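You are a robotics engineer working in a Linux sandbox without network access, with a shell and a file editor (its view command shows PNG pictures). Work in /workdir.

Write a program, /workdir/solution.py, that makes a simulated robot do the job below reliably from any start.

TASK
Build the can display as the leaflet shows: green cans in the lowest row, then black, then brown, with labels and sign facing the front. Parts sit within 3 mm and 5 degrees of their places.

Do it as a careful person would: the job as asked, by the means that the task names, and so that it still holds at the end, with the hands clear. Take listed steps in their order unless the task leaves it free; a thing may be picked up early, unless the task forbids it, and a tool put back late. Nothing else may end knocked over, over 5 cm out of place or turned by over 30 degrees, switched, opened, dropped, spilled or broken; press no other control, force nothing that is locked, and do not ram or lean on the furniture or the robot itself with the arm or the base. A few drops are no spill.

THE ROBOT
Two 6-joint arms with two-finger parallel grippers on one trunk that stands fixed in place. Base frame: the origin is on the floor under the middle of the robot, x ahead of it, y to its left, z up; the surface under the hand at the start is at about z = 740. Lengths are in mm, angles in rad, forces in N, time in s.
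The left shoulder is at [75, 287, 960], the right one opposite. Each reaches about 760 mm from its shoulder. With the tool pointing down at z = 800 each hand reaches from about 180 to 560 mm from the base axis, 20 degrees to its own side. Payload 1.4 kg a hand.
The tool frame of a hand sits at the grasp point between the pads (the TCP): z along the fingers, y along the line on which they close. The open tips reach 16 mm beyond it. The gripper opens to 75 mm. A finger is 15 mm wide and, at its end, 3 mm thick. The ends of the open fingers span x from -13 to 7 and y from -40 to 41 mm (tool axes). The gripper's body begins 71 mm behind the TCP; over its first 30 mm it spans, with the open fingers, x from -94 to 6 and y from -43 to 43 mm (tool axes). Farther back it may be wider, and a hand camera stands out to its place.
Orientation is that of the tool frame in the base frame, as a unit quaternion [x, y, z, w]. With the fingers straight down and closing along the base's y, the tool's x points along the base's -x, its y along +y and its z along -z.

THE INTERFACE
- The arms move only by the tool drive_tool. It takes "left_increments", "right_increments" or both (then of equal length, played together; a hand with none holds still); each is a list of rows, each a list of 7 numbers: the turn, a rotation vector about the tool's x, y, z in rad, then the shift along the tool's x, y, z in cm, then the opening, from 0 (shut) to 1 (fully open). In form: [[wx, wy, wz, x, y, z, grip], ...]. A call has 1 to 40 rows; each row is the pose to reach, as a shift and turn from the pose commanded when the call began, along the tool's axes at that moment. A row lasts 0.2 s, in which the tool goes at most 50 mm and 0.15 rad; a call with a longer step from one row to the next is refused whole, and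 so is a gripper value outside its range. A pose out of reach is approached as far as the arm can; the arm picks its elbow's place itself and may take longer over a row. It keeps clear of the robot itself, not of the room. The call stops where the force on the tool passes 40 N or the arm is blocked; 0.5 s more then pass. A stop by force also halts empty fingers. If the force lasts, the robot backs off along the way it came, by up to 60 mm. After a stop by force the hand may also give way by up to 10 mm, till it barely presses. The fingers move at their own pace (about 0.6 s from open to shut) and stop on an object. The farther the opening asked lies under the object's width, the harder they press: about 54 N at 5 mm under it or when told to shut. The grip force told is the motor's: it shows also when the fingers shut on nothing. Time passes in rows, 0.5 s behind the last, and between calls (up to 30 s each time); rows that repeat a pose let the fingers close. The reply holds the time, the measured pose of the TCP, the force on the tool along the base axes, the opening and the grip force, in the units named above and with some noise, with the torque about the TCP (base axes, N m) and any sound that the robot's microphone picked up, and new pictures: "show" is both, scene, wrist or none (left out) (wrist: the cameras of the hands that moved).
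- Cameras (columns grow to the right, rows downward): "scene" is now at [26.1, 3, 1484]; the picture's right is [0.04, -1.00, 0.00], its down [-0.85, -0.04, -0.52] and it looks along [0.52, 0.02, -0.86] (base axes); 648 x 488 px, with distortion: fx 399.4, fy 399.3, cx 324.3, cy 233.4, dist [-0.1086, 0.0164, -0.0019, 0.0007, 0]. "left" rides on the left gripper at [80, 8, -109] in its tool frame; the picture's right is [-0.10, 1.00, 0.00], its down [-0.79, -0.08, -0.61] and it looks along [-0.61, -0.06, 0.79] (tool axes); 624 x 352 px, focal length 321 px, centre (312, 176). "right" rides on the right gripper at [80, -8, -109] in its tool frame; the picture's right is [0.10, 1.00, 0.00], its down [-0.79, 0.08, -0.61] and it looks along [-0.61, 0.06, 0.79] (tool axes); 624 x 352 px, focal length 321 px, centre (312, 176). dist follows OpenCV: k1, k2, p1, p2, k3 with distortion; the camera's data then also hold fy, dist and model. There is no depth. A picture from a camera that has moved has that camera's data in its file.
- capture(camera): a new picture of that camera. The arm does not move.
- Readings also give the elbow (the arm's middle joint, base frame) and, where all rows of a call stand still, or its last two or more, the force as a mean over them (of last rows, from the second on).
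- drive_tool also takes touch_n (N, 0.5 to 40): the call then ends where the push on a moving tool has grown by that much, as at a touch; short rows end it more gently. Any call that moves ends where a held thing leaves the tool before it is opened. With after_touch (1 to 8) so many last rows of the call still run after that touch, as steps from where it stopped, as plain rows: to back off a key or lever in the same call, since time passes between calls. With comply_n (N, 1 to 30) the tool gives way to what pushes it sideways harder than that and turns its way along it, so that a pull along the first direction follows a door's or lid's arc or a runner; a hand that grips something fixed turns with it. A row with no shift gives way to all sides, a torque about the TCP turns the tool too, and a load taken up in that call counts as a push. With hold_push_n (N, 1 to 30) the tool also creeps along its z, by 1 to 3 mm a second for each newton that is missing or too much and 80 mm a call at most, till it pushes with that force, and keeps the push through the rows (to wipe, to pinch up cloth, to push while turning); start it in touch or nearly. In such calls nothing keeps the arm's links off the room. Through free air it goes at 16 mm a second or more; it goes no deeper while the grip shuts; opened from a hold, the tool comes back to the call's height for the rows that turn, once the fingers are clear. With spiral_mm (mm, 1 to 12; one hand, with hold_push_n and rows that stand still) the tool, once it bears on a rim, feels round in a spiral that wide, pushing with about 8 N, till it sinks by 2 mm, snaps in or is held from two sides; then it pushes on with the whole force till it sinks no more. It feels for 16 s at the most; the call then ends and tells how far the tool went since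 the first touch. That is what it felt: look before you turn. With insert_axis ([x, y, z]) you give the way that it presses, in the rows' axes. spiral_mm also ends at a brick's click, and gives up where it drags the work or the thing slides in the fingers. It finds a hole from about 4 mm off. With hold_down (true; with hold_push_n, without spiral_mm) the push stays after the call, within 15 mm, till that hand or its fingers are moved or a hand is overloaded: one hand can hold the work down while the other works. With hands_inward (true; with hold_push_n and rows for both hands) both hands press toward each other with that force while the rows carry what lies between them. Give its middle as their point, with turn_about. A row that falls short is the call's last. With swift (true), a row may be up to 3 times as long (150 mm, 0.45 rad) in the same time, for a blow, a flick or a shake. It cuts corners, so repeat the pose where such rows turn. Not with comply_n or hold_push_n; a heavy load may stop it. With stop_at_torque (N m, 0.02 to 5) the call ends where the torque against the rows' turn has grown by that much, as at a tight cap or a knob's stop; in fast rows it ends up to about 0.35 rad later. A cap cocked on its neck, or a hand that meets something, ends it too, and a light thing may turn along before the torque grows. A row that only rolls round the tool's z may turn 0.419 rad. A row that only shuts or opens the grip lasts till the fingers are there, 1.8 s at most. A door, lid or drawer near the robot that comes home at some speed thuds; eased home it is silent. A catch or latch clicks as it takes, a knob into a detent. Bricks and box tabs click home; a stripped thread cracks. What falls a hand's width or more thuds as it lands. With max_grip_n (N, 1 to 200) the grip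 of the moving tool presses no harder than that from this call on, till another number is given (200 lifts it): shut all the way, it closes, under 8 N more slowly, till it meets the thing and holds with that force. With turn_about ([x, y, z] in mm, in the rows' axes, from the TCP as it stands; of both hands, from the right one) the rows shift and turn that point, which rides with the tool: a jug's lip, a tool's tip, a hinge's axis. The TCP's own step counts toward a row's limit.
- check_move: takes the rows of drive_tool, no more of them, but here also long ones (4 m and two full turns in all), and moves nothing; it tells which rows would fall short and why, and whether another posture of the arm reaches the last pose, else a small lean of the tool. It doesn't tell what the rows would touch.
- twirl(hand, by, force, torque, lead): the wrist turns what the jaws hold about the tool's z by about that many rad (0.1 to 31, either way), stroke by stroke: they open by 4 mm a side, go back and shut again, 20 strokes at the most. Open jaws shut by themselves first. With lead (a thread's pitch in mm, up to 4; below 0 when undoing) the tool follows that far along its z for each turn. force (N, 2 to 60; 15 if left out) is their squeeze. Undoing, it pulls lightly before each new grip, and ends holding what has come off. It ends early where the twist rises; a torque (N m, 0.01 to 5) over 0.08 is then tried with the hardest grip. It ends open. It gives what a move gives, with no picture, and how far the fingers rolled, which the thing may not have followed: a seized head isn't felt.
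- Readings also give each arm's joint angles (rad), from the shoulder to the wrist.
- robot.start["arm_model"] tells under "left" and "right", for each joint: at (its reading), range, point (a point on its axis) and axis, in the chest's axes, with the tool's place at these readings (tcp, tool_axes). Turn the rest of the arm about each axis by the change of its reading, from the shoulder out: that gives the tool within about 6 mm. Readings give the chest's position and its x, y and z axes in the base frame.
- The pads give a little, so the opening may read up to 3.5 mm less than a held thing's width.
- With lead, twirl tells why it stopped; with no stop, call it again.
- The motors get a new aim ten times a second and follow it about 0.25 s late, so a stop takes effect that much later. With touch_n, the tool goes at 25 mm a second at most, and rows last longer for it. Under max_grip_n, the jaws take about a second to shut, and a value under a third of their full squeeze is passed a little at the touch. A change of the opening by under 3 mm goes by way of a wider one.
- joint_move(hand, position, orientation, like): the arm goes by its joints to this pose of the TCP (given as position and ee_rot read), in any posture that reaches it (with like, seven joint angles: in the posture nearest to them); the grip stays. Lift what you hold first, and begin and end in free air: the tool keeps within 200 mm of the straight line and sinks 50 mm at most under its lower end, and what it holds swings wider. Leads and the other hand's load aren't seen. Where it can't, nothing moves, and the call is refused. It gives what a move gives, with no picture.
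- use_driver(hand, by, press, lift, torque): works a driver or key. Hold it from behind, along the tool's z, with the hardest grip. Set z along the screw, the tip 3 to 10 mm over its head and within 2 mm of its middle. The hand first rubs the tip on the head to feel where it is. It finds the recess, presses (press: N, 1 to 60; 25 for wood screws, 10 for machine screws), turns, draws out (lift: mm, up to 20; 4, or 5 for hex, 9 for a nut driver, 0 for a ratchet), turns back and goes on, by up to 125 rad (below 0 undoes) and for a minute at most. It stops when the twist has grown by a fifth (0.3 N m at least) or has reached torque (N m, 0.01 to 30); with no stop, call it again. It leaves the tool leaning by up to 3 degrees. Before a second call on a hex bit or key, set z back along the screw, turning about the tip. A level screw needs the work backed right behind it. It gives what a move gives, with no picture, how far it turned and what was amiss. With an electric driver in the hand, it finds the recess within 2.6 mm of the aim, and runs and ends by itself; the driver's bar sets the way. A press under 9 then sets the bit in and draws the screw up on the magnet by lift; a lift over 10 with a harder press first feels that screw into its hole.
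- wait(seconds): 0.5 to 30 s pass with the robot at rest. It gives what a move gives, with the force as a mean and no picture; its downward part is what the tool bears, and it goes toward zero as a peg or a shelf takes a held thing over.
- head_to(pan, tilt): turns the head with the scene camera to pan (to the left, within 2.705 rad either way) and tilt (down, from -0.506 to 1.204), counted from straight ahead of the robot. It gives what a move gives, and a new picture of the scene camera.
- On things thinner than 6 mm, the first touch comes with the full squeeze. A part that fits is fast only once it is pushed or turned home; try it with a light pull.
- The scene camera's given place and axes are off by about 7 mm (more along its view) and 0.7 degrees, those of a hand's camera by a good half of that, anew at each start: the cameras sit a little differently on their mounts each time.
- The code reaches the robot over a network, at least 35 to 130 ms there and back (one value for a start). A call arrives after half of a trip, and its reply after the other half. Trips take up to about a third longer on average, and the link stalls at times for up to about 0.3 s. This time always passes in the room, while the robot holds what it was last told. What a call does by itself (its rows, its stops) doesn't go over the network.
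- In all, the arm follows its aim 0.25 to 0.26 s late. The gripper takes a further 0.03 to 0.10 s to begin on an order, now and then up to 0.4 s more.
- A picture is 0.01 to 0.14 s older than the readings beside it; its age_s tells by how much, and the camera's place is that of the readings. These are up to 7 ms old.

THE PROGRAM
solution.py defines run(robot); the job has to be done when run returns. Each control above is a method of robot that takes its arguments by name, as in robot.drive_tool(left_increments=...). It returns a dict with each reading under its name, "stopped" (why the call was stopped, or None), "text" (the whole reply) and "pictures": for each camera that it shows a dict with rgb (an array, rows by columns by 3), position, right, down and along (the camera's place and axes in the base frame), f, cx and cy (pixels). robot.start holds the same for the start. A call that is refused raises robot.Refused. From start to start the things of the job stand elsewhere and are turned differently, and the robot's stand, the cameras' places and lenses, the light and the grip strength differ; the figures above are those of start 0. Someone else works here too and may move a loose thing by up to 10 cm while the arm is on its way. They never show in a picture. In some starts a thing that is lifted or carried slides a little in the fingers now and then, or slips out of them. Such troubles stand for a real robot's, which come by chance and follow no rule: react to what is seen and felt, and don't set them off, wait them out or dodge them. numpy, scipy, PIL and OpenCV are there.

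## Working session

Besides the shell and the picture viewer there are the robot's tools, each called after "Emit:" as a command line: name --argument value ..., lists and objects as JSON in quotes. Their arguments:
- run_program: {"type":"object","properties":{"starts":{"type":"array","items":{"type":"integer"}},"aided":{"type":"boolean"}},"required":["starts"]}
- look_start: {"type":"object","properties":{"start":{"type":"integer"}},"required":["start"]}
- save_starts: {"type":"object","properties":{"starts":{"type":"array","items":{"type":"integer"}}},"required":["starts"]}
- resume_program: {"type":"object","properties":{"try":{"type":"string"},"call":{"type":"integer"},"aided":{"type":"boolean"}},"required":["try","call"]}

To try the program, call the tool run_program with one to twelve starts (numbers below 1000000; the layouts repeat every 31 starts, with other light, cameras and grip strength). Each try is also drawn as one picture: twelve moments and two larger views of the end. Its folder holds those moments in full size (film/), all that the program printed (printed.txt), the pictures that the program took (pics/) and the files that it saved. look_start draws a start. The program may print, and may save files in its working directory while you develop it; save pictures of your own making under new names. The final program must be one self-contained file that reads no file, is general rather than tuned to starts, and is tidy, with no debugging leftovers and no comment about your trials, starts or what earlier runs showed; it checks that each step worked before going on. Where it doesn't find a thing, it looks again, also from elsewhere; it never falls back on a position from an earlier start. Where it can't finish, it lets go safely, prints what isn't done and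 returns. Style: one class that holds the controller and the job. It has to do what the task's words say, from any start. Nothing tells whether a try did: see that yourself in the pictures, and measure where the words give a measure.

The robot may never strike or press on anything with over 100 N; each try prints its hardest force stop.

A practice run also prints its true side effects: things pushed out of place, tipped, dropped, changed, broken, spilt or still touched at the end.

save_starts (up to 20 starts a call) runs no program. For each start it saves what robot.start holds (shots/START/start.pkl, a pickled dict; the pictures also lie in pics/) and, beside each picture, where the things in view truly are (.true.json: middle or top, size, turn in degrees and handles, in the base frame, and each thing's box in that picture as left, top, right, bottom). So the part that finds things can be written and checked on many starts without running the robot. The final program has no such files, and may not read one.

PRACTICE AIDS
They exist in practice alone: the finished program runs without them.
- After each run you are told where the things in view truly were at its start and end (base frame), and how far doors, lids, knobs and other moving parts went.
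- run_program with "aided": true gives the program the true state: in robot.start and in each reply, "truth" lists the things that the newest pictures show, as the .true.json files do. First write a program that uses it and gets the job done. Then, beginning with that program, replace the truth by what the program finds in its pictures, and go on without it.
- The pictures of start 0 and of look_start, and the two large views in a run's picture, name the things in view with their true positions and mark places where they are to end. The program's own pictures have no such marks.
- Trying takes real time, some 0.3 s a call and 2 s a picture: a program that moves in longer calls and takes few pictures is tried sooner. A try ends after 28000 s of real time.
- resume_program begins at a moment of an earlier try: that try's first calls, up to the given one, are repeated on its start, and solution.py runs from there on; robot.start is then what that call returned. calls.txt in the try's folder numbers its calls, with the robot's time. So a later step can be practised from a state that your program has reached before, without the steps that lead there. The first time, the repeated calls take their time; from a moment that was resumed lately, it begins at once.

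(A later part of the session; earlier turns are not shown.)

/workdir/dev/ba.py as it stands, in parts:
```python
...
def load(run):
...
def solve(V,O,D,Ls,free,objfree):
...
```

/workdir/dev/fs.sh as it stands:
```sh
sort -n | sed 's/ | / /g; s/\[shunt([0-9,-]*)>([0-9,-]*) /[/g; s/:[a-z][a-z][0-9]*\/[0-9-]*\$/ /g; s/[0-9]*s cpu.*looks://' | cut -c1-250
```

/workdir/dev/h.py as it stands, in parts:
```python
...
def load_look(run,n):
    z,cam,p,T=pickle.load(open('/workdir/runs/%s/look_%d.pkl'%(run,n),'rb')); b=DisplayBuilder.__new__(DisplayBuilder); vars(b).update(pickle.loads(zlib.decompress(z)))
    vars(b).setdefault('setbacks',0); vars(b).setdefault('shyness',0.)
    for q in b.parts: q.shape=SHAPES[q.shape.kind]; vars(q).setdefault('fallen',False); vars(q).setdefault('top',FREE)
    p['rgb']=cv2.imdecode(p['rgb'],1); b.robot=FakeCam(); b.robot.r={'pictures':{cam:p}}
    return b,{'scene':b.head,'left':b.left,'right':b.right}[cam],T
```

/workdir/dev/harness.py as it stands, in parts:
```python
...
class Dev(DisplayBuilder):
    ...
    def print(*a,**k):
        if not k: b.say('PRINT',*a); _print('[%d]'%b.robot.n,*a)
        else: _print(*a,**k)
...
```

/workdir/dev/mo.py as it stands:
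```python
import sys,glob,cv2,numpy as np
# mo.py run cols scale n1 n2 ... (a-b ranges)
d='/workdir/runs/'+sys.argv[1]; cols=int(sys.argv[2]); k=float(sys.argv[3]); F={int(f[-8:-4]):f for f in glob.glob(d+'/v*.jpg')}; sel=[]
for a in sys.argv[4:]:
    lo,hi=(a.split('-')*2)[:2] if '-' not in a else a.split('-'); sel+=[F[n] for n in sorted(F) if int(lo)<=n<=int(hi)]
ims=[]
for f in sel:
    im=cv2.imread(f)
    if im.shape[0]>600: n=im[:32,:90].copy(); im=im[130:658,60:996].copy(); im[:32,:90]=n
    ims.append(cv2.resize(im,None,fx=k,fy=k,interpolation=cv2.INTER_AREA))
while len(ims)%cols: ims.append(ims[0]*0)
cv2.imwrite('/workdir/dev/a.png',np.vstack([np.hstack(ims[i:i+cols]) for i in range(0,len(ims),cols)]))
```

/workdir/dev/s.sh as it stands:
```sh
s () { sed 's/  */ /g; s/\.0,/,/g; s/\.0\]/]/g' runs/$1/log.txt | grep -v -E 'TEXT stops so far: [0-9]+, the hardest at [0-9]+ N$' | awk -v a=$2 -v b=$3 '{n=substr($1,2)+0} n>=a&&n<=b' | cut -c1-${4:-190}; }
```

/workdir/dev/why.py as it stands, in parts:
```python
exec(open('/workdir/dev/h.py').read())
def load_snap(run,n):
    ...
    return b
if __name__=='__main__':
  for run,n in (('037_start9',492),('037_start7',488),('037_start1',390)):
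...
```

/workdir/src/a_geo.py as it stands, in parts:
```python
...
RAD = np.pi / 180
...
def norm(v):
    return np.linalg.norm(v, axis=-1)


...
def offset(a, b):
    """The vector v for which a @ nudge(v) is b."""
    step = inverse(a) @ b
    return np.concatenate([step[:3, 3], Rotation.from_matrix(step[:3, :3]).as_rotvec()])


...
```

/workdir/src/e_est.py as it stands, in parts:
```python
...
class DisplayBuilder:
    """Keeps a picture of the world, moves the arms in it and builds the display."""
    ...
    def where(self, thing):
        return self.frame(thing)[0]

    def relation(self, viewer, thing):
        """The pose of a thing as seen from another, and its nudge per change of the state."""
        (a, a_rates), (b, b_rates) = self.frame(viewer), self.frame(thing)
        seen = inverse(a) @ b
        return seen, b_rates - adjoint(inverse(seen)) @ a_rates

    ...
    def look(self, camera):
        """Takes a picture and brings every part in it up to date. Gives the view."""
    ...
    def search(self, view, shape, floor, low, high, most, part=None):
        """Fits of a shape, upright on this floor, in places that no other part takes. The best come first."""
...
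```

View /workdir/dev/a.png

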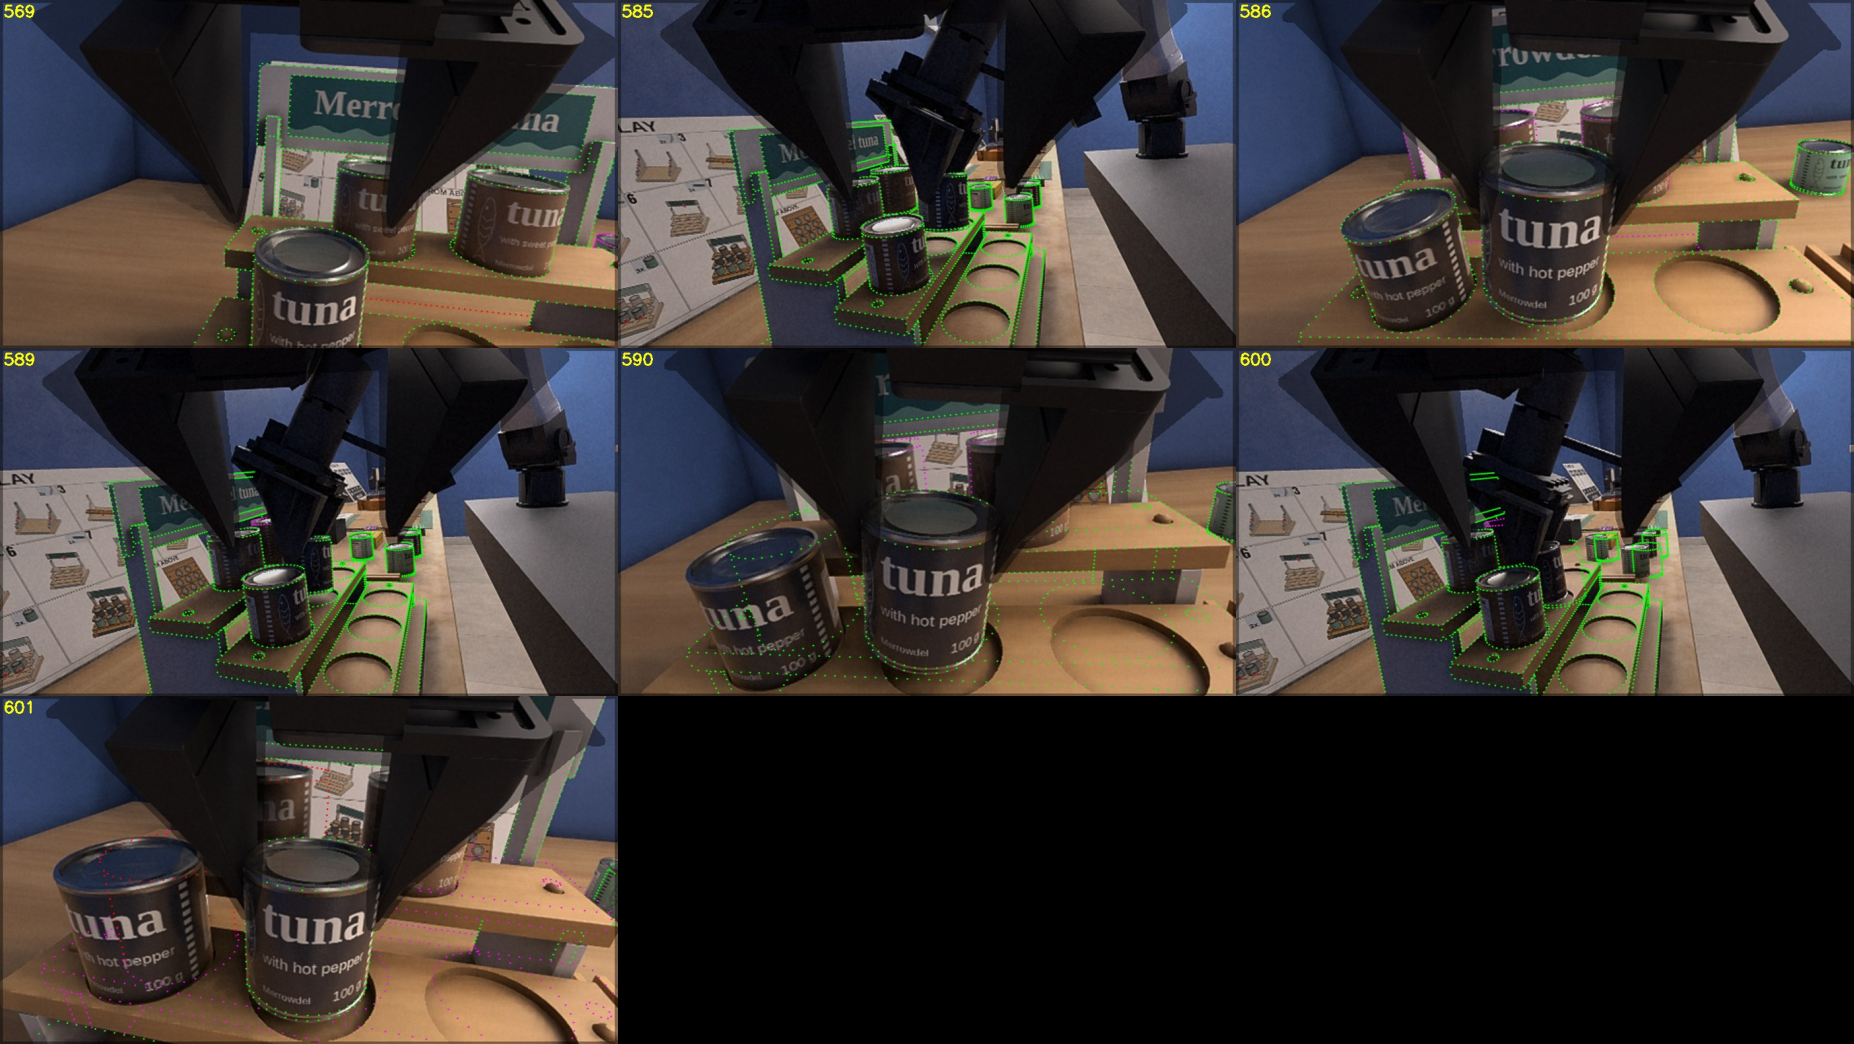

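```bash
cd /workdir; cat > dev/x2.py <<'E'
exec(open('/workdir/dev/h.py').read())
def replay(run,n):
    b,cam,T=load_look(run,n); f0=b.fuse; t0=b.take_fit
    def fuse(viewer,thing,seen,info):
        before=b.relation(b.base,cam)[0] if cam is not b.head else None; e,r=b.relation(viewer,thing); d=offset(e,seen); S=r@b.covariance@r.T
        f0(viewer,thing,seen,info)
        m=offset(before,b.relation(b.base,cam)[0]) if before is not None else np.zeros(6)
        nis=d@info@np.linalg.solve(np.eye(6)+S@info,d)
        print('  ',getattr(thing,'name',None) or thing.shape.kind+str(thing.number),'innov',d[:3],d[3:]/RAD,'nis %.0f'%nis,'hand moved',m[:3],m[3:]/RAD,'eig',np.linalg.eigvalsh(b.covariance).min())
    def take(v,th,fit): print('%.2f %.2f %.0f n%d'%(fit.share,fit.lead,fit.surprise,getattr(fit,'count',0)),end=''); t0(v,th,fit)
    b.fuse=fuse; b.take_fit=take; print(n,cam.name); v=b.look(cam); return b,v
if __name__=='__main__':
    for n in sys.argv[2:]: replay(sys.argv[1],int(n))
E
cp dev/x2.py dev/rp.py; python dev/rp.py 039_start41 589 590; cat src/d_vision.py | sed -n 1,175p
```

```text
589 left
0.84 1.00 2 n258   long row1 innov [-0.37 -0.25 -0.36] [ 0.12 -0.04  0.01] nis 2 hand moved [-0.15  0.05  0.02] [ 0.   -0.   -0.01] eig -7.650024529347818e-19
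0.83 1.00 0 n222   long row2 innov [ 0.52  0.07 -0.34] [ 0.02  0.04 -0.01] nis 1 hand moved [ 0.03  0.04 -0.04] [-0.   -0.01 -0.  ] eig -5.670675608695714e-19
0.85 1.00 1 n143   sign6 innov [ 0.06 -0.19 -0.36] [-0.29  0.03 -0.12] nis 1 hand moved [ 0.   -0.03 -0.02] [-0.01 -0.01  0.01] eig -1.1232150912189754e-18
0.85 1.00 0 n124   side4 innov [ 0.01 -0.1  -0.08] [0.08 0.13 0.01] nis 0 hand moved [ 0.01 -0.02 -0.04] [-0.01  0.    0.  ] eig -2.1641142900191316e-18
0.72 1.00 0 n94   can9 innov [-0.28 -0.12 -0.13] [-0.01  0.11  0.02] nis 0 hand moved [ 0.01 -0.    0.  ] [-0. -0. -0.] eig -7.26603581860843e-19
0.85 1.00 1 n88   short row3 innov [ 0.75  0.43 -0.1 ] [ 0.11 -0.08  0.13] nis 1 hand moved [ 0.01  0.05 -0.04] [ 0.  0. -0.] eig -3.672612122110651e-19
0.67 1.00 0 n74   can8 innov [ 0.11 -0.09  0.31] [0.1  0.19 0.24] nis 0 hand moved [-0.   -0.01  0.01] [-0.01  0.   -0.  ] eig -4.855296366342649e-19
0.74 1.00 1 n64   can14 innov [ 0.5   0.37 -0.36] [-0.35  0.19  0.06] nis 2 hand moved [ 0.02 -0.03 -0.03] [-0. -0.  0.] eig -7.021430742533545e-19
0.78 1.00 0 n61   base0 innov [-0.2  -0.1   0.04] [ 0.06 -0.04 -0.02] nis 0 hand moved [-0.02  0.02  0.02] [ 0.  0. -0.] eig -6.117878784349505e-19
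0.75 1.00 1 n46   can7 innov [0.05 0.68 0.2 ] [-0.08  0.1   0.02] nis 1 hand moved [ 0.    0.01 -0.01] [0.01 0.   0.01] eig -2.1916433767679276e-18
0.73 1.00 0 n41   can12 innov [ 0.48  0.42 -0.37] [-0.55  0.28  0.01] nis 1 hand moved [ 0.01 -0.   -0.  ] [-0. -0.  0.] eig -6.988194793523356e-19
0.72 1.00 1 n41   can13 innov [-0.51 -0.58 -0.25] [ 0.07 -0.19 -0.04] nis 1 hand moved [-0.02  0.01 -0.02] [-0.  0.  0.] eig -1.4838346802461737e-18
0.64 1.00 0 n30   side5 innov [-0.28  0.48  0.09] [ 0.01  0.01 -0.02] nis 0 hand moved [-0.   -0.    0.01] [-0. -0. -0.] eig -4.888700578437974e-18
590 right
0.84 1.00 2 n110   long row2 innov [ 0.44 -0.43 -0.09] [-0.21 -0.17 -0.07] nis 2 hand moved [-0.26  0.29  0.1 ] [-0.09 -0.06  0.01] eig -5.564142048152882e-19
0.75 1.00 0 n98   short row3 innov [ 0.05 -0.1   0.01] [0.02 0.01 0.01] nis 0 hand moved [-0.03  0.01  0.01] [-0.    0.01 -0.  ] eig -1.0917361137434649e-18
0.75 1.00 0 n70   can12 innov [-0.05  0.29 -0.21] [ 0.15  0.02 -0.03] nis 0 hand moved [ 0.01 -0.01 -0.04] [-0.    0.01 -0.  ] eig -6.590339652884493e-19
0.72 1.00 1 n66   can14 innov [-0.23 -0.23 -0.05] [-0.01  0.02  0.3 ] nis 1 hand moved [-0.05 -0.05  0.02] [ 0.   -0.    0.01] eig -7.759476798099801e-19
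0.83 1.00 0 n49   side5 innov [ 0.49 -0.17 -0.37] [0.03 0.14 0.12] nis 1 hand moved [ 0.01 -0.02 -0.02] [ 0.01 -0.    0.01] eig -5.276123622405064e-19
0.85 1.00 0 n41   sign6 innov [-0.06 -1.54  0.19] [-0.05 -0.02  0.  ] nis 0 hand moved [-0.   -0.    0.01] [-0.    0.01  0.  ] eig -1.3685711418516765e-18
0.76 1.00 2 n38   can11 innov [0.04 0.07 0.98] [ 0.04  0.07 -0.09] nis 2 hand moved [-0.03 -0.02  0.01] [-0.03  0.05  0.02] eig -1.0235199385571776e-18
0.85 1.00 1 n26   side4 innov [-0.08  0.71  0.06] [ 0.03  0.11 -0.01] nis 2 hand moved [-0.03 -0.04  0.03] [ 0.01 -0.01  0.01] eig -2.0198023358246005e-18
0.68 1.00 14 n26   base0 innov [-0.   22.58  0.14] [ 0.03  0.   -0.28] nis 14 hand moved [ 19.51   1.01 -11.09] [-0.12  0.06 -0.22] eig -2.211947104233335e-19


# ------------------------------------------------------------------ pictures

ORIENTATIONS = 8
EDGE_NOISE = 0.4


def make_view(picture):
    """A picture without distortion, its lens, and the camera's pose as the robot tells it."""
    image = picture['rgb'].astype(np.float32)
    focal = np.array([picture['f'], picture.get('fy', picture['f'])], float)
    centre = np.array([picture['cx'], picture['cy']]) - 0.5
    mask = np.ones(image.shape[:2], np.uint8)
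    if picture.get('dist') is not None:
        lens = np.array([[focal[0], 0, centre[0]], [0, focal[1], centre[1]], [0, 0, 1]])
        wider, centre = lens + [[0, 0, 30], [0, 0, 30], [0, 0, 0]], centre + 30
        maps = cv2.initUndistortRectifyMap(lens, np.array(picture['dist'], float), None, wider,
                                           (image.shape[1] + 60, image.shape[0] + 60), cv2.CV_32FC1)
        image = np.maximum(cv2.remap(image, *maps, cv2.INTER_CUBIC, borderMode=cv2.BORDER_REPLICATE), 0)
        mask = cv2.remap(mask, *maps, cv2.INTER_NEAREST)
    axes = Rotation.from_matrix(np.transpose([picture[key] for key in ('right', 'down', 'along')]))
    mask = cv2.erode(mask, np.ones((7, 7)), borderValue=0)
    return Record(image=image, mask=mask, focal=focal, centre=centre, maps={},
                  told=pose(picture['position'], axes.as_matrix()))


def project(view, points):
    """Pixels of points that are given in the camera's frame."""
    return points[..., :2] / np.maximum(points[..., 2:], 1) * view.focal + view.centre


def in_picture(view, points):
    pixels = np.round(project(view, points))
    height, width = view.mask.shape
    columns, rows = (np.clip(pixels[..., i], 0, size - 1).astype(int) for i, size in enumerate((width, height)))
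    return (view.mask[rows, columns] > 0) & (points[..., Z] > 25)


def colours_at(view, pixels):
    grid = pixels.reshape(len(pixels), -1, 2).astype(np.float32)
    colours = cv2.remap(view.image, grid, None, cv2.INTER_CUBIC, borderMode=cv2.BORDER_REPLICATE)
    return colours.reshape(pixels.shape[:-1] + (3,))


def mask_own_hand(view, mount, opening):
    """Blanks the fingers and the palm in the picture of the hand's own camera."""
    palm = [(x, y, -69) for x in (-100, 9) for y in (-58, 58)]
    tip = [(9, 0, TIP), (9, 1.5, TIP), (-6, 0, TIP), (9, 6.5, -14), (-30, 0, -14), (9, 0, -14)]
    root = [(9, 0, -14), (9, 6.5, -14), (-30, 0, -14), (9.5, 29, -69), (-75, 0, -69), (9.5, 0, -69)]
    pieces = [(np.array(piece) + EY * opening / 2) * (1, side, 1) for piece in (tip, root) for side in (1, -1)]
    for piece in pieces + [palm]:
        hull = cv2.convexHull(np.round(project(view, apply(inverse(mount), piece))).astype(np.int32))
        cv2.fillConvexPoly(view.mask, hull, 0)
        cv2.polylines(view.mask, [hull], True, 0, 9)


def edge_maps(image, mask, blur):
    """For each orientation, how much more edge there is near a pixel than round about."""
    smooth = cv2.GaussianBlur(np.log(image + 20), (0, 0), 0.8)
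    dx, dy = cv2.Sobel(smooth, -1, 1, 0) / 8, cv2.Sobel(smooth, -1, 0, 1) / 8
    xx, xy, yy = (np.einsum('ijk,ijk->ij', a, b) for a, b in ((dx, dx), (dx, dy), (dy, dy)))
    maps = []
    for angle in np.arange(ORIENTATIONS) * np.pi / ORIENTATIONS:
        c, s = np.float32(np.cos(angle)), np.float32(np.sin(angle))
        across = np.maximum(c * c * xx + 2 * c * s * xy + s * s * yy, 0)
        strength = np.clip((np.sqrt(across) - np.sqrt(np.maximum(xx + yy - across, 0))) / 0.06, 0, 1) * mask
        maps.append(cv2.GaussianBlur(strength, (0, 0), blur) - cv2.blur(strength, (int(4 * blur) * 2 + 1,) * 2))
    return np.array(maps)


def rim_maps(image, mask, blur):
    """For each direction, how much a pale face ends that way near a pixel."""
    pale = cv2.GaussianBlur(np.log(image[..., 2] + 20), (0, 0), 0.6)
    dx, dy = cv2.Sobel(pale, -1, 1, 0) / 8, cv2.Sobel(pale, -1, 0, 1) / 8
    maps = []
    for angle in np.arange(2 * ORIENTATIONS) * np.pi / ORIENTATIONS:
        c, s = np.float32(np.cos(angle)), np.float32(np.sin(angle))
        maps.append(cv2.GaussianBlur(np.tanh(-(c * dx + s * dy) / 0.2) * mask, (0, 0), blur / 2))
    return np.array(maps)


def orientation_of(normals, count=ORIENTATIONS):
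    return np.round(np.arctan2(normals[..., 1], normals[..., 0]) / np.pi * ORIENTATIONS).astype(int) % count


def edge_pixels(view, edges, t):
    """Where edge samples fall in the picture: pixels, normals, and the pixels' rates per nudge of t."""
    points = apply(t, edges[:, 0])
    lens = np.zeros((len(edges), 2, 3))
    lens[:, 0, 0] = lens[:, 1, 1] = 1
    lens[:, :, 2] = -points[:, :2] / points[:, 2:]
    lens = lens * view.focal[:, None] / points[:, 2, None, None] @ t[:3, :3]
    along = unit(np.einsum('nij,nj->ni', lens, edges[:, 1]))
    rates = np.concatenate([lens, np.cross(edges[:, None, 0], lens)], axis=2)
    return project(view, points), along[:, ::-1] * (-1, 1), rates


def merits_of(view, maps, shape, t, moves):
    """How much edge lies under the outline of a shape at t, for each shift of it in the camera's frame."""
    edges = facing_edges(shape, inverse(t)[:3, 3])
    edges = edges[::len(edges) // 60 + 1]
    pixels = project(view, apply(t, edges[:, 0]) + moves[:, None]) + 0.5
    pixels = np.clip(pixels, 0, np.array(maps.shape[:0:-1]) - 1).astype(int)
    return maps[orientation_of(edge_pixels(view, edges, t)[1]), pixels[..., 1], pixels[..., 0]].mean(axis=1)


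def find_edges(view, pixels, normals, darker, reach):
    """How far along each normal the likeliest edge lies, and whether there is one."""
    steps = np.arange(-reach - 1, reach + 1.1, 0.5)
    lines = pixels[:, None] + steps[:, None] * normals[:, None]
    along = normals[:, None, ::-1] * (1.5, -1.5)
    before, middle, after = (colours_at(view, lines + k * along) for k in (-1, 0, 1))
    profile = (before + middle + after) / 3
    change = profile[:, 2:] - profile[:, :-2]
    slope = norm(change) / np.sqrt(3)
    centre = slope[:, 1:-1]
    peaks = (centre >= slope[:, :-2]) & (centre > slope[:, 2:]) & (centre > 2.5 + 0.012 * profile[:, 2:-2].mean(axis=2))
    peaks &= change[:, 1:-1].sum(axis=2) * darker[:, None] <= 0
    peaks &= centre > 0.5 * norm(after - before)[:, 2:-2]
    merit = peaks * np.minimum(centre, 25) * np.exp(-0.5 * (steps[2:-2] / (0.6 * reach)) ** 2)
    rows, best = np.arange(len(pixels)), merit.argmax(axis=1)
    a, b, c = (slope[rows, best + k] for k in range(3))
    return steps[best + 2] + 0.25 * (a - c) / np.minimum(a - 2 * b + c, -1e-6), merit[rows, best] > 0


def refine(view, edges, expected, covariance, guess):
    """Draws a pose onto the picture's edges. Gives it with its information and share of hits."""
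    prior, t = inverse(covariance), guess
    for reach in (4.0, 3.0, 2.0, 2.0):
        pixels, normals, rates = edge_pixels(view, edges, t)
        rates = np.einsum('ni,nij->nj', normals, rates)
        darker = (rates[:, :3] * edges[:, 4]).sum(axis=1)
        gaps, found = find_edges(view, pixels, normals, darker, reach)
        step, drift = np.zeros(6), offset(expected, t)
        for _ in range(3):
            rest = gaps - rates @ step
            weights = found / (1 + (rest / (0.3 * reach)) ** 2) ** 2 / EDGE_NOISE ** 2 / max(2, len(edges) / 30)
            information, pull = rates.T @ (rates * weights[:, None]), rates.T @ (weights * gaps)
            step = np.linalg.solve(information + prior, pull - prior @ drift)
        seen = t @ nudge(np.linalg.solve(information + 0.05 * prior, pull - 0.05 * prior @ drift))
        t = t @ nudge(step)
    drift = offset(expected, t)
    share = np.mean(found * np.exp(-0.5 * ((gaps - rates @ step) / 0.7) ** 2))
    return Record(pose=t, seen=seen, information=information, share=share, surprise=drift @ prior @ drift)


def rough_guesses(view, edges, expected, covariance, random):
    """The few poses, out of all that the covariance allows, under which the edges fit best."""
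    edges = edges[::len(edges) // 150 + 1]
    pixels, normals, rates = edge_pixels(view, edges, expected)
    root = np.linalg.cholesky(covariance)
    across = np.einsum('ni,nij->nj', normals, rates) @ root
    _, sizes, modes = np.linalg.svd(across / np.sqrt(len(edges)), full_matrices=False)
    if sizes[0] < 0.9:
        return [expected]
    blur = 1.2 if sizes[0] < 6 else 2.4
    if blur not in view.maps:
        view.maps[blur] = edge_maps(view.image, view.mask, blur)
    maps, kinds = view.maps[blur], orientation_of(normals)
    moves = (rates @ root @ modes.T).reshape(-1, 6).T.astype(np.float32)

    def merits(trials):
        at = (trials.astype(np.float32) @ moves).reshape(len(trials), -1, 2) + (pixels + 0.5).astype(np.float32)
        at = np.clip(at.astype(np.int32), 0, np.array(maps.shape[:0:-1], np.int32) - 1)
        return maps[kinds, at[..., 1], at[..., 0]].mean(axis=1) - 0.002 * (trials ** 2).sum(axis=1)

    count = int(np.clip(12 * np.prod(1 + 1.5 * sizes / blur), 300, 30000))
    trials = random.normal(0, 1.4, (count, 6)) * (sizes > 0.3)
    trials[0] = 0
    trials = trials[np.argsort(-merits(trials))[:24]]
    for scale in (2.0, 1.2, 0.7, 0.4):
        steps = random.normal(size=(len(trials), 30, 6)) * np.minimum(0.6, scale * blur / (sizes + 1e-6)) * (sizes > 0.3)
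        steps[:, 0] = 0
        near = trials[:, None] + steps
```

```bash
cd /workdir; cat > dev/dr.py <<'E'
import sys,re,glob
import numpy as np
for run in sys.argv[1:]:
  for f in sorted(glob.glob(f'runs/{run}_*/log.txt')):
    o=[]
    for l in open(f):
        m=re.search(r'^\[(\d+) .* let go (can|long|shor)\d+ est \[([^]]*)\].*TRUE \[([^]]*)\]',l)
        if m:
            e=np.array(m.group(3).split(),float); t=np.array(m.group(4).split(','),float); o.append('%d,%d'%tuple(np.round((e-t)[:2])))
    print(f.split('/')[1],' '.join(o))
E
python dev/dr.py 038 039; cat /tmp/f0.txt /tmp/f1.txt | bash dev/fs.sh
```

```text
038_start31 -3,-7 2,-7 3,-8 4,-8 3,-9 3,-8 6,-8 3,-8 5,-8 4,-11 4,-9 6,-8 5,-9 4,-10
038_start34 -3,0 -2,0 0,-3 -6,-2 -7,-2 -6,-3 -5,-3 -6,-4 -7,-4 -5,-4 -6,-3 -6,-4 -6,-4 -6,-3 -6,-4 -6,-4
038_start39 0,-1 -4,-2 -3,-3 1,-4 -2,-3 -3,-5 -2,-3 -2,-2 -4,-2 -3,-2 -2,-3 -4,-3 -5,-3
038_start44 6,-6 6,-7 11,-8 2,-6 3,-6 3,-7 5,-5 4,-6 4,-5 2,-4 2,-5 2,-4 2,-4 2,-5
038_start47 1,2 0,1 0,2 0,2 1,3 1,0 -1,-2 1,0 0,-2 -2,-2 -1,0 -3,0 -11,-5 -4,-1
038_start48 8,10 7,10 6,12 7,12 8,13 7,13 8,14 7,13 6,13 6,12 6,14 6,13 6,15 5,14
038_start58 -16,8 -16,7 -16,9 -14,6 -14,6 -14,6 -14,7 -15,6 -16,6 -15,6 -16,6 -17,5 -18,5 -15,4 -17,6
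038_start59 -6,6 -6,6 -7,5 -6,5 -6,6 -6,6 -6,7 -6,6 -7,7 -6,7 -7,7 -7,6 -6,6 -7,2 -8,6 -8,6
039_start41 -3,1 -4,0 -2,-2 -2,3 -25,-4 -3,0 -5,-1 -5,2 -6,3 8,33
039_start42 6,-6 5,-6 5,-7 6,-6 2,-4 8,-2 11,-5 9,-5 5,-8 8,-5 9,-4 8,-4 8,-3
039_start50 -4,2 -4,0 -5,0 -4,0 -3,0 -6,0 -9,2 -9,2 -11,2 -10,2 -10,3 -10,3 -12,2
039_start51 1,0 1,0 2,0 2,-1 2,0 2,-2 2,-2 2,-4 4,-3 -8,-4 -6,-1 -7,-2 -8,-3
039_start52 2,-4 3,-5 2,-1 2,-2 2,-3 7,-2 3,-2 3,-1 3,0 1,-1 3,-1 18,-4 21,-2 20,-2 18,-3 14,-5 17,-2
039_start53 13,3 11,2 10,5 11,5 12,5 10,5 10,6 9,4 12,2 13,3 12,3 12,3 10,2 12,4 12,2 10,3 10,3
039_start54 13,-1 12,-2 13,-1 13,-1 11,2 8,-12 15,-3 43,-7
039_start56 4,-2 4,-2 6,-1 7,-1 7,-1 7,0 7,-1 6,0 7,3 5,3 5,3 6,4 5,3 5,-2 5,3
039_start57 7,-4 4,-3 5,-4 10,-5 5,-5 7,-3 5,-1 2,27 2,28 17,19 6,27 -8,-13 3,2 2,0 15,1 15,1 14,0 12,0
039_start60 -8,0 -7,-1 -7,-2 -5,2 -7,-1 -7,1 -19,5 -7,0 -7,1 -8,1 -7,0
039_start61 3,6 4,6 4,7 2,7 4,7 4,7 5,6 4,7 5,6 7,6 5,9 7,8 8,7 7,7
039_start77 -2,-6 -1,-7 0,-7 -2,-7 0,-5 -2,-2 0,-5 0,-5 -2,-8 -1,-6 -1,-5 -1,-4 -3,-5
0 OK  [L 1] L:ba0/30 drag(370,27,-90) R 5 R 4 L 2 L 2 [L 12] L 2 R 6 R 5 R 8 R 6 R 6 [R 4] R 4 R 4 R 6 R 6
1 OK  R 5 R 4 L 2 L 2 L 2 R 6 R 6 R 7 R 4 R 5 R 5 R 3 R 3 R 7
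3 OK  [L 1] [L 1] [L 13] L:ba0/30 drag(366,129,-90) L 5 R 4 L 2 L 2 L 3 R 8 R 7 R 6 R 7 R 5 R 8 R 9 R 7 R 7
```

```bash
cd /workdir; cat > dev/jp.py <<'E'
exec(open('/workdir/dev/h.py').read())
import re
for run in sys.argv[1:]:
    ns=sorted(int(re.findall(r'look_(\d+)',f)[0]) for f in glob.glob(f'/workdir/runs/{run}/look_*.pkl')); last=None; o=[]
    for n in ns:
        z,cam,p,T=pickle.load(open('/workdir/runs/%s/look_%d.pkl'%(run,n),'rb')); b=DisplayBuilder.__new__(DisplayBuilder); vars(b).update(pickle.loads(zlib.decompress(z)))
        if b.base is None or b.places[0].part is None: continue
        J=np.array([0,.6,1.2,.9,1.57,0]); cur=[b.where(b.base)[:3,3]]
        for h in b.hands: h.joints=h.aim=J; cur.append(b.where(h)[:3,3])
        cur=np.array(cur)
        if last is not None and (norm(cur-last[0])>(4,8,8)).any(): o.append('%d%s:%s'%(last[1],last[2][0],'/'.join('%.0f'%x for x in norm(cur-last[0]))))
        last=cur,n,cam
    print(run,*o)
E
python dev/jp.py $(cd runs; ls -d 038_* 039_*) | cut -c1-400
```

```text
038_start31
038_start34 309r:7/0/0 310l:8/0/0 450r:4/0/3
038_start39
038_start44
038_start47 243l:0/9/0 446r:5/1/1
038_start48 416r:10/0/0 418r:3/0/8 425r:11/0/5
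038_start58
038_start59
039_start41 345l:0/20/0 371l:0/13/0 590r:22/0/0 600l:1/17/1 605r:12/0/15 614l:7/10/0 626r:1/0/13 632r:17/0/2 641l:1/14/0 642r:14/0/14 652l:7/11/2 653r:2/1/8 667r:14/0/1 668l:9/11/1 680r:1/9/13 686l:0/12/4 895s:21/1/1 937l:0/14/1 938r:1/1/11 947l:0/9/0 948r:14/0/1 956l:5/9/0 957r:2/1/11 960l:0/8/0 994s:13/0/0
039_start42 391r:8/0/1
039_start50
039_start51 400r:7/0/1 410l:4/1/0 454r:15/0/1 456r:0/0/10 477l:1/10/2
039_start52 593r:18/0/1 595r:1/0/14 614l:1/17/10 615r:0/0/13
039_start53
039_start54 577r:0/0/10 623r:20/0/1 632l:3/19/1 633r:15/1/8 643l:10/6/1 650r:0/0/21 679r:0/1/13 693r:0/0/14 705r:24/0/1 715l:4/18/0 719l:1/4/12 720r:0/0/13 741r:26/0/2 744l:1/22/1 745r:3/3/13 754l:1/9/4 755r:1/0/10 766r:19/1/6 769l:3/16/1 770r:1/1/15 789r:14/1/2 791r:1/1/16 794s:1/10/2 797s:17/1/2 813r:1/0/18 817r:0/0/10 823l:1/27/1 828r:0/1/34 843r:0/0/8 874r:0/0/15 876r:0/0/17 882r:1/1/8 884r:12
039_start56 401r:14/0/1 403r:0/0/12 410r:9/0/1 415r:4/0/2 418l:2/15/1 426r:16/0/1 433l:2/13/0 434r:0/1/15
039_start57 264l:0/23/0 272l:0/17/0 282l:0/28/0 287l:0/18/0 296l:0/19/0 302l:0/10/0 749r:16/0/1 751r:1/0/12 774l:0/12/2 775r:1/1/10
039_start60 398r:15/0/1 403l:4/13/0 404r:0/0/13 418r:14/1/1 420r:1/0/10 435l:0/10/0
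039_start61 439r:7/1/1
039_start77
```

```bash
cd /workdir; sed -i "s/,'eig',np.linalg.eigvalsh(b.covariance).min()//" dev/rp.py; python dev/rp.py 039_start41 343 345 371; python dev/rp.py 039_start57 264 272 282; . dev/s.sh; s 039_start57 236 325 170 | grep -v -e lined -e ' post' -e ' miss'; for r in 038_start48:416 039_start51:454 039_start56:401 039_start60:398; do python dev/rp.py ${r%:*} ${r#*:} | tail -2; done
```

```text
343 scene
0.84 1.00 0 n309   long row2 innov [0.2  0.   0.21] [ 0.38  0.   -0.02] nis 0 hand moved [0. 0. 0.] [0. 0. 0.]
0.73 1.00 1 n309   long row1 innov [ 0.62 -0.    0.54] [0.24 0.03 0.02] nis 1 hand moved [0. 0. 0.] [0. 0. 0.]
0.74 1.00 0 n308   sign6 innov [0.13 0.01 0.09] [ 0.13  0.04 -0.06] nis 0 hand moved [0. 0. 0.] [0. 0. 0.]
0.65 1.00 0 n277   base0 innov [ 0.06  0.24 -0.75] [0.02 0.04 0.01] nis 0 hand moved [0. 0. 0.] [0. 0. 0.]
0.62 1.00 0 n229   side5 innov [-0.06 -0.1  -0.11] [-0.   -0.   -0.08] nis 0 hand moved [0. 0. 0.] [0. 0. 0.]
0.69 1.00 0 n227   side4 innov [ 0.35  0.03 -0.02] [-0.01 -0.01 -0.14] nis 0 hand moved [0. 0. 0.] [0. 0. 0.]
0.57 1.00 0 n106   can14 innov [ 0.32  0.34 -0.26] [0.09 0.18 0.18] nis 0 hand moved [0. 0. 0.] [0. 0. 0.]
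0.68 1.00 0 n106   can12 innov [ 0.44  0.36 -0.57] [-0.1   0.08  0.11] nis 0 hand moved [0. 0. 0.] [0. 0. 0.]
0.75 1.00 1 n106   can10 innov [0.19 0.24 0.29] [ 0.02  0.14 -0.09] nis 0 hand moved [0. 0. 0.] [0. 0. 0.]
0.62 1.00 0 n106   can9 innov [-0.43  0.13  0.52] [-0.05  0.12  0.05] nis 0 hand moved [0. 0. 0.] [0. 0. 0.]
0.63 1.00 0 n106   can8 innov [-0.05 -0.32  0.44] [-0.04 -0.1  -0.03] nis 0 hand moved [0. 0. 0.] [0. 0. 0.]
0.85 1.00 0 n106   can7 innov [0.17 0.15 0.03] [ 0.09 -0.01 -0.07] nis 0 hand moved [0. 0. 0.] [0. 0. 0.]
0.59 1.00 0 n104   can13 innov [-0.16  0.22  0.01] [-0.13  0.03  0.07] nis 0 hand moved [0. 0. 0.] [0. 0. 0.]
0.68 1.00 2 n104   can11 innov [ 0.29 -0.58 -0.69] [-0.04  0.16  0.28] nis 1 hand moved [0. 0. 0.] [0. 0. 0.]
345 left
   base0 innov [ 3.76 41.8  -9.05] [ 2.91 -0.23  1.27] nis 20 hand moved [ 0.81 24.19 -0.64] [-2.97 -0.04  1.63]
0.87 1.00 7 n171   short row3 innov [ 0.73 -6.12 -1.56] [ 2.36 -0.2   1.23] nis 10 hand moved [-0.51  1.44 -1.45] [ 1.23  0.26 -0.54]
371 left
   base0 innov [  3.54 -17.82   5.86] [-0.4  -0.23 -0.25] nis 6 hand moved [ -2.04 -12.2    2.42] [ 0.91 -0.17 -0.28]
0.98 1.00 2 n147   short row3 innov [-0.69  3.28  1.14] [-0.55  0.02 -0.13] nis 2 hand moved [-0.3  -3.06  1.25] [-0.24 -0.01 -0.08]
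264 left
   base0 innov [ -0.66 -19.95  -2.53] [-4.53 -0.01  0.05] nis 18 hand moved [ -5.83 -13.96 -15.32] [ 2.93 -0.34 -1.05]
0.95 1.00 4 n117   short row3 innov [ 0.01  2.25 -3.44] [1.43 0.04 0.07] nis 5 hand moved [-1.17 -1.01 -3.41] [ 0.84 -0.06 -0.26]
272 left
   base0 innov [  1.5  -24.03  -3.25] [-3.29  0.06  0.02] nis 13 hand moved [ -5.28 -16.79 -12.46] [ 2.57 -0.34 -0.88]
282 left
0.59 0.14 23 n117   base0 innov [ 7.74 34.26  7.45] [ 4.02 -1.08  0.77] nis 24 hand moved [  5.13 -26.02  13.09] [4.04 0.71 0.07]
[237 430s] insert middle shelf
[245 457s] look left 6 seen; long2:0.86/1.00/2 can8*0.36/0.05/3
[254 469s] work True (-0.3 -0.1 9.4|-1 -0 0) (1.1 0.3 -0.1|0 -0 -0) [358, -1, 815] 91.0 0 z[809, 821]
[256 474s] let go long2 est [362.6 -5.5 808.9] yaw -89.3 tilt 0.2 TRUE [358, -1, 815] 91.0 0 z[809, 821]
[257 474s] look right 4 seen; base0*0.45/1.00/0 shor3*0.35/1.00/0
[258 474s] look left 7 seen; can7*0.46/1.00/1 can9*0.36/0.17/7
[258 474s] STEP top shelf
[259 474s] look scene 6 seen; can14*0.34/1.00/0 can13*0.27/1.00/2 shor3*0.17/1.00/5 can12*0.16/0.05/6 side4*0.45/1.00/0
[259 474s] locate shor3 [576.5 287.3 739.9]
[262 487s] located shor3 est [576.5 287.3 739.9] yaw 86.7 tilt 0.0 TRUE [569, 293, 746] -93.0 0 z[740, 752] top 10000.00
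[262 487s] reach left shor3 est [576.5 287.3 739.9] yaw 86.7 tilt 0.0 TRUE [569, 293, 746] -93.0 0 z[740, 752] grasp 20 [20. 0. 18.9] tilt 20
[272 507s] look left 0 seen; shor3*0.25/0.01/0
[272 507s] locate shor3 [576.6 287.3 739.9]
[274 514s] located shor3 est [576.6 287.3 739.9] yaw 86.7 tilt 0.0 TRUE [569, 293, 746] -93.0 0 z[740, 752] top 10000.00
[274 514s] PRINT Setback: a short row was not where it had been
[275 514s] reach left shor3 est [576.6 287.3 739.9] yaw 86.7 tilt 0.0 TRUE [569, 293, 746] -93.0 0 z[740, 752] grasp 3 [ 0. 0. 18.7] tilt 10
[277 522s] look left 0 seen; shor3*0.28/0.00/6
[277 522s] locate shor3 [576.6 287.3 739.9]
[279 529s] located shor3 est [576.6 287.3 739.9] yaw 86.7 tilt 0.0 TRUE [569, 293, 746] -93.0 0 z[740, 752] top 10000.00
[279 529s] PRINT Setback: a short row was not where it had been
[280 529s] reach left shor3 est [576.6 287.3 739.9] yaw 86.7 tilt 0.0 TRUE [569, 293, 746] -93.0 0 z[740, 752] grasp 11 [ 0. 0. 18.7] tilt 10
[282 540s] look left 1 seen; shor3*0.47/0.02/2
[282 540s] locate shor3 [576.6 287.3 739.9]
[284 548s] located shor3 est [576.6 287.3 739.9] yaw 86.7 tilt 0.0 TRUE [569, 293, 746] -93.0 0 z[740, 752] top 10000.00
[284 548s] PRINT Setback: a short row was not where it had been
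[285 548s] shunt shor3 [505.3 292. ] 89 tilt 0
[285 548s] reach left shor3 est [576.6 287.3 739.9] yaw 86.7 tilt 0.0 TRUE [569, 293, 746] -93.0 0 z[740, 752] grasp 57 [45. 0. 18.7] tilt 10
[296 573s] locate shor3 [576.6 287.3 739.9]
[298 582s] located shor3 est [576.6 287.3 739.9] yaw 86.7 tilt 0.0 TRUE [566, 294, 746] -94.0 0 z[740, 752] top 10000.00
[298 582s] PRINT Setback: a short row was not where it had been
[299 582s] shunt shor3 [510.3 303. ] 82 tilt 0
[299 582s] reach left shor3 est [576.6 287.3 739.9] yaw 86.7 tilt 0.0 TRUE [566, 294, 746] -94.0 0 z[740, 752] grasp 91 [ 0. 0. 22.2] tilt 30
[316 615s] shut 23.8 off [-4.9 -1. -2.4] [-0. -0.9 0.3]
[323 627s] let go shor3 est [510. 301.2 739.1] yaw 81.5 tilt 0.4 TRUE [500, 306, 746] -99.0 0 z[740, 752]
[325 627s] reach left shor3 est [508.5 301.7 739.9] yaw 81.3 tilt 0.0 TRUE [500, 306, 746] -99.0 0 z[740, 752] grasp 3 [ 0. 0. 18.7] tilt 10
0.82 1.00 4 n33   can13 innov [-0.56 -0.07  0.37] [-0.27 -0.03  0.3 ] nis 5 hand moved [ 0.01 -0.11  0.08] [-0.01 -0.01 -0.  ]
0.68 1.00 3 n30   base0 innov [-0.    9.72  0.05] [ 0.01  0.   -0.03] nis 3 hand moved [ 8.36  0.26 -4.85] [-0.01  0.01 -0.02]
0.68 1.00 1 n53   can11 innov [ 0.22 -0.58 -0.22] [-0.11 -0.08 -0.08] nis 2 hand moved [-0.11 -0.03  0.01] [-0.    0.01  0.02]
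0.66 0.39 7 n29   base0 innov [  0.4  -15.88   0.13] [0.02 0.01 0.25] nis 7 hand moved [-11.81  -2.31   9.54] [ 0.14 -0.01  0.17]
0.71 1.00 0 n30   side4 innov [-0.41  0.02  0.12] [0.13 0.14 0.15] nis 0 hand moved [-0.01 -0.    0.02] [ 0. -0.  0.]
0.75 1.00 6 n30   base0 innov [ 1.11 14.26  0.08] [ 0.02  0.   -0.21] nis 6 hand moved [12.33  1.27 -6.95] [-0.1   0.   -0.18]
0.87 1.00 0 n41   sign6 innov [ 0.   -1.13  0.19] [-0.05  0.06 -0.  ] nis 0 hand moved [-0.    0.    0.01] [ 0.    0.01 -0.  ]
0.69 0.08 7 n25   base0 innov [  0.   -15.56  -0.09] [-0.02 -0.    0.06] nis 7 hand moved [-13.52  -0.17   7.5 ] [ 0.01 -0.01  0.01]
```

```bash
cd /workdir; python dev/mo.py 039_start57 3 0.66 259-302; cat > dev/x3.py <<'E'
exec(open('/workdir/dev/h.py').read())
np.set_printoptions(precision=3)
for run,ns in (('039_start57',(262,264,272,274,277,279,282,284,287,296)),('039_start41',(311,313,316,318,328,343,345,350))):
  for n in ns:
    b,cam,T=load_look(run,n); h=b.left; print(n,cam.name,h.joints,h.joints-h.aim,'%.2f'%(h.joints[2]*h.arm.sign[2]+h.arm.zero[2]),[t['centre'] for t in T if 'two-well' in t['name']])
print(h.arm.limits.T)
E
python dev/x3.py
```

```text
262 scene [-0.354 -0.56   1.881  1.286  1.52  -0.037] [ 0.002  0.002 -0.009  0.005  0.004 -0.002] 1.64 [[569.0, 293.0, 746.0]]
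264 left [0.009 1.286 0.449 1.449 1.876 1.527] [ 0.003 -0.009 -0.001 -0.004 -0.007 -0.005] 0.21 [[569.0, 293.0, 746.0]]
272 left [0.003 1.374 0.374 1.527 1.874 1.504] [ 0.001  0.026 -0.039  0.02  -0.002 -0.001] 0.13 [[569.0, 293.0, 746.0]]
274 scene [-0.377 -0.585  2.009  1.302  1.51  -0.052] [-0.003 -0.009  0.035 -0.01  -0.002 -0.002] 1.77 [[569.0, 293.0, 746.0]]
277 left [-0.017  1.222  0.674  1.395  1.709  1.504] [ 0.003 -0.024  0.024 -0.003  0.002  0.   ] 0.43 [[569.0, 293.0, 746.0]]
279 scene [-0.38  -0.572  1.941  1.307  1.497 -0.063] [-0.01  -0.007 -0.013 -0.011 -0.007 -0.016] 1.70 [[569.0, 293.0, 746.0]]
282 left [ 0.024  1.265  0.607  1.438  1.353 -1.588] [ 0.005  0.012 -0.048  0.022 -0.001  0.003] 0.37 [[569.0, 293.0, 746.0]]
284 scene [-0.337 -0.564  1.93   1.257  1.515 -0.007] [-0.001 -0.008 -0.012 -0.01   0.001 -0.002] 1.69 [[569.0, 293.0, 746.0]]
287 left [ 0.059  1.407  0.415  1.485  1.686 -1.541] [-0.001  0.045 -0.033  0.029 -0.003 -0.   ] 0.17 [[569.0, 293.0, 746.0]]
296 left [ 0.058  1.318  0.548  1.438  1.707 -1.569] [ 0.001 -0.018 -0.01   0.011 -0.003 -0.001] 0.31 [[566.0, 294.0, 746.0]]
311 scene [-0.024  1.353  0.389  1.33   1.511 -1.648] [-0.     0.     0.071 -0.01   0.     0.   ] 0.15 [[597.0, 369.0, 746.0]]
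313 left [-0.058  1.243  0.553  1.299  1.559 -1.66 ] [-0.007 -0.014  0.013 -0.008  0.015  0.   ] 0.31 [[597.0, 369.0, 746.0]]
316 scene [-0.04   1.368  0.471  1.304  1.527 -1.674] [0. 0. 0. 0. 0. 0.] 0.23 [[597.0, 369.0, 746.0]]
318 left [-0.12   1.225  0.515  1.283  1.73   1.412] [ 0.    -0.035  0.034 -0.032 -0.001  0.001] 0.28 [[591.0, 369.0, 746.0]]
328 left [-0.115  1.297  0.463  1.323  1.733  1.407] [ 0.004 -0.01   0.013 -0.019 -0.012 -0.001] 0.22 [[591.0, 369.0, 746.0]]
343 scene [-0.117  1.285  0.438  1.299  1.73   1.395] [ 0.002 -0.066  0.073 -0.091 -0.013  0.002] 0.20 [[628.0, 368.0, 746.0]]
345 left [-0.051  1.222  0.559  1.248  1.911  1.457] [ 0.004 -0.054  0.068 -0.059 -0.01   0.002] 0.32 [[628.0, 368.0, 746.0]]
350 left [-0.136  0.963  1.138  0.389  1.508 -0.134] [-0.003 -0.015  0.016 -0.043 -0.007  0.007] 0.90 [[630.0, 368.0, 746.0]]
[[-2.583 -1.536  0.36  -1.536  0.035 -2.059]
 [ 3.019  2.059  3.054  1.536  3.107  2.059]]
```

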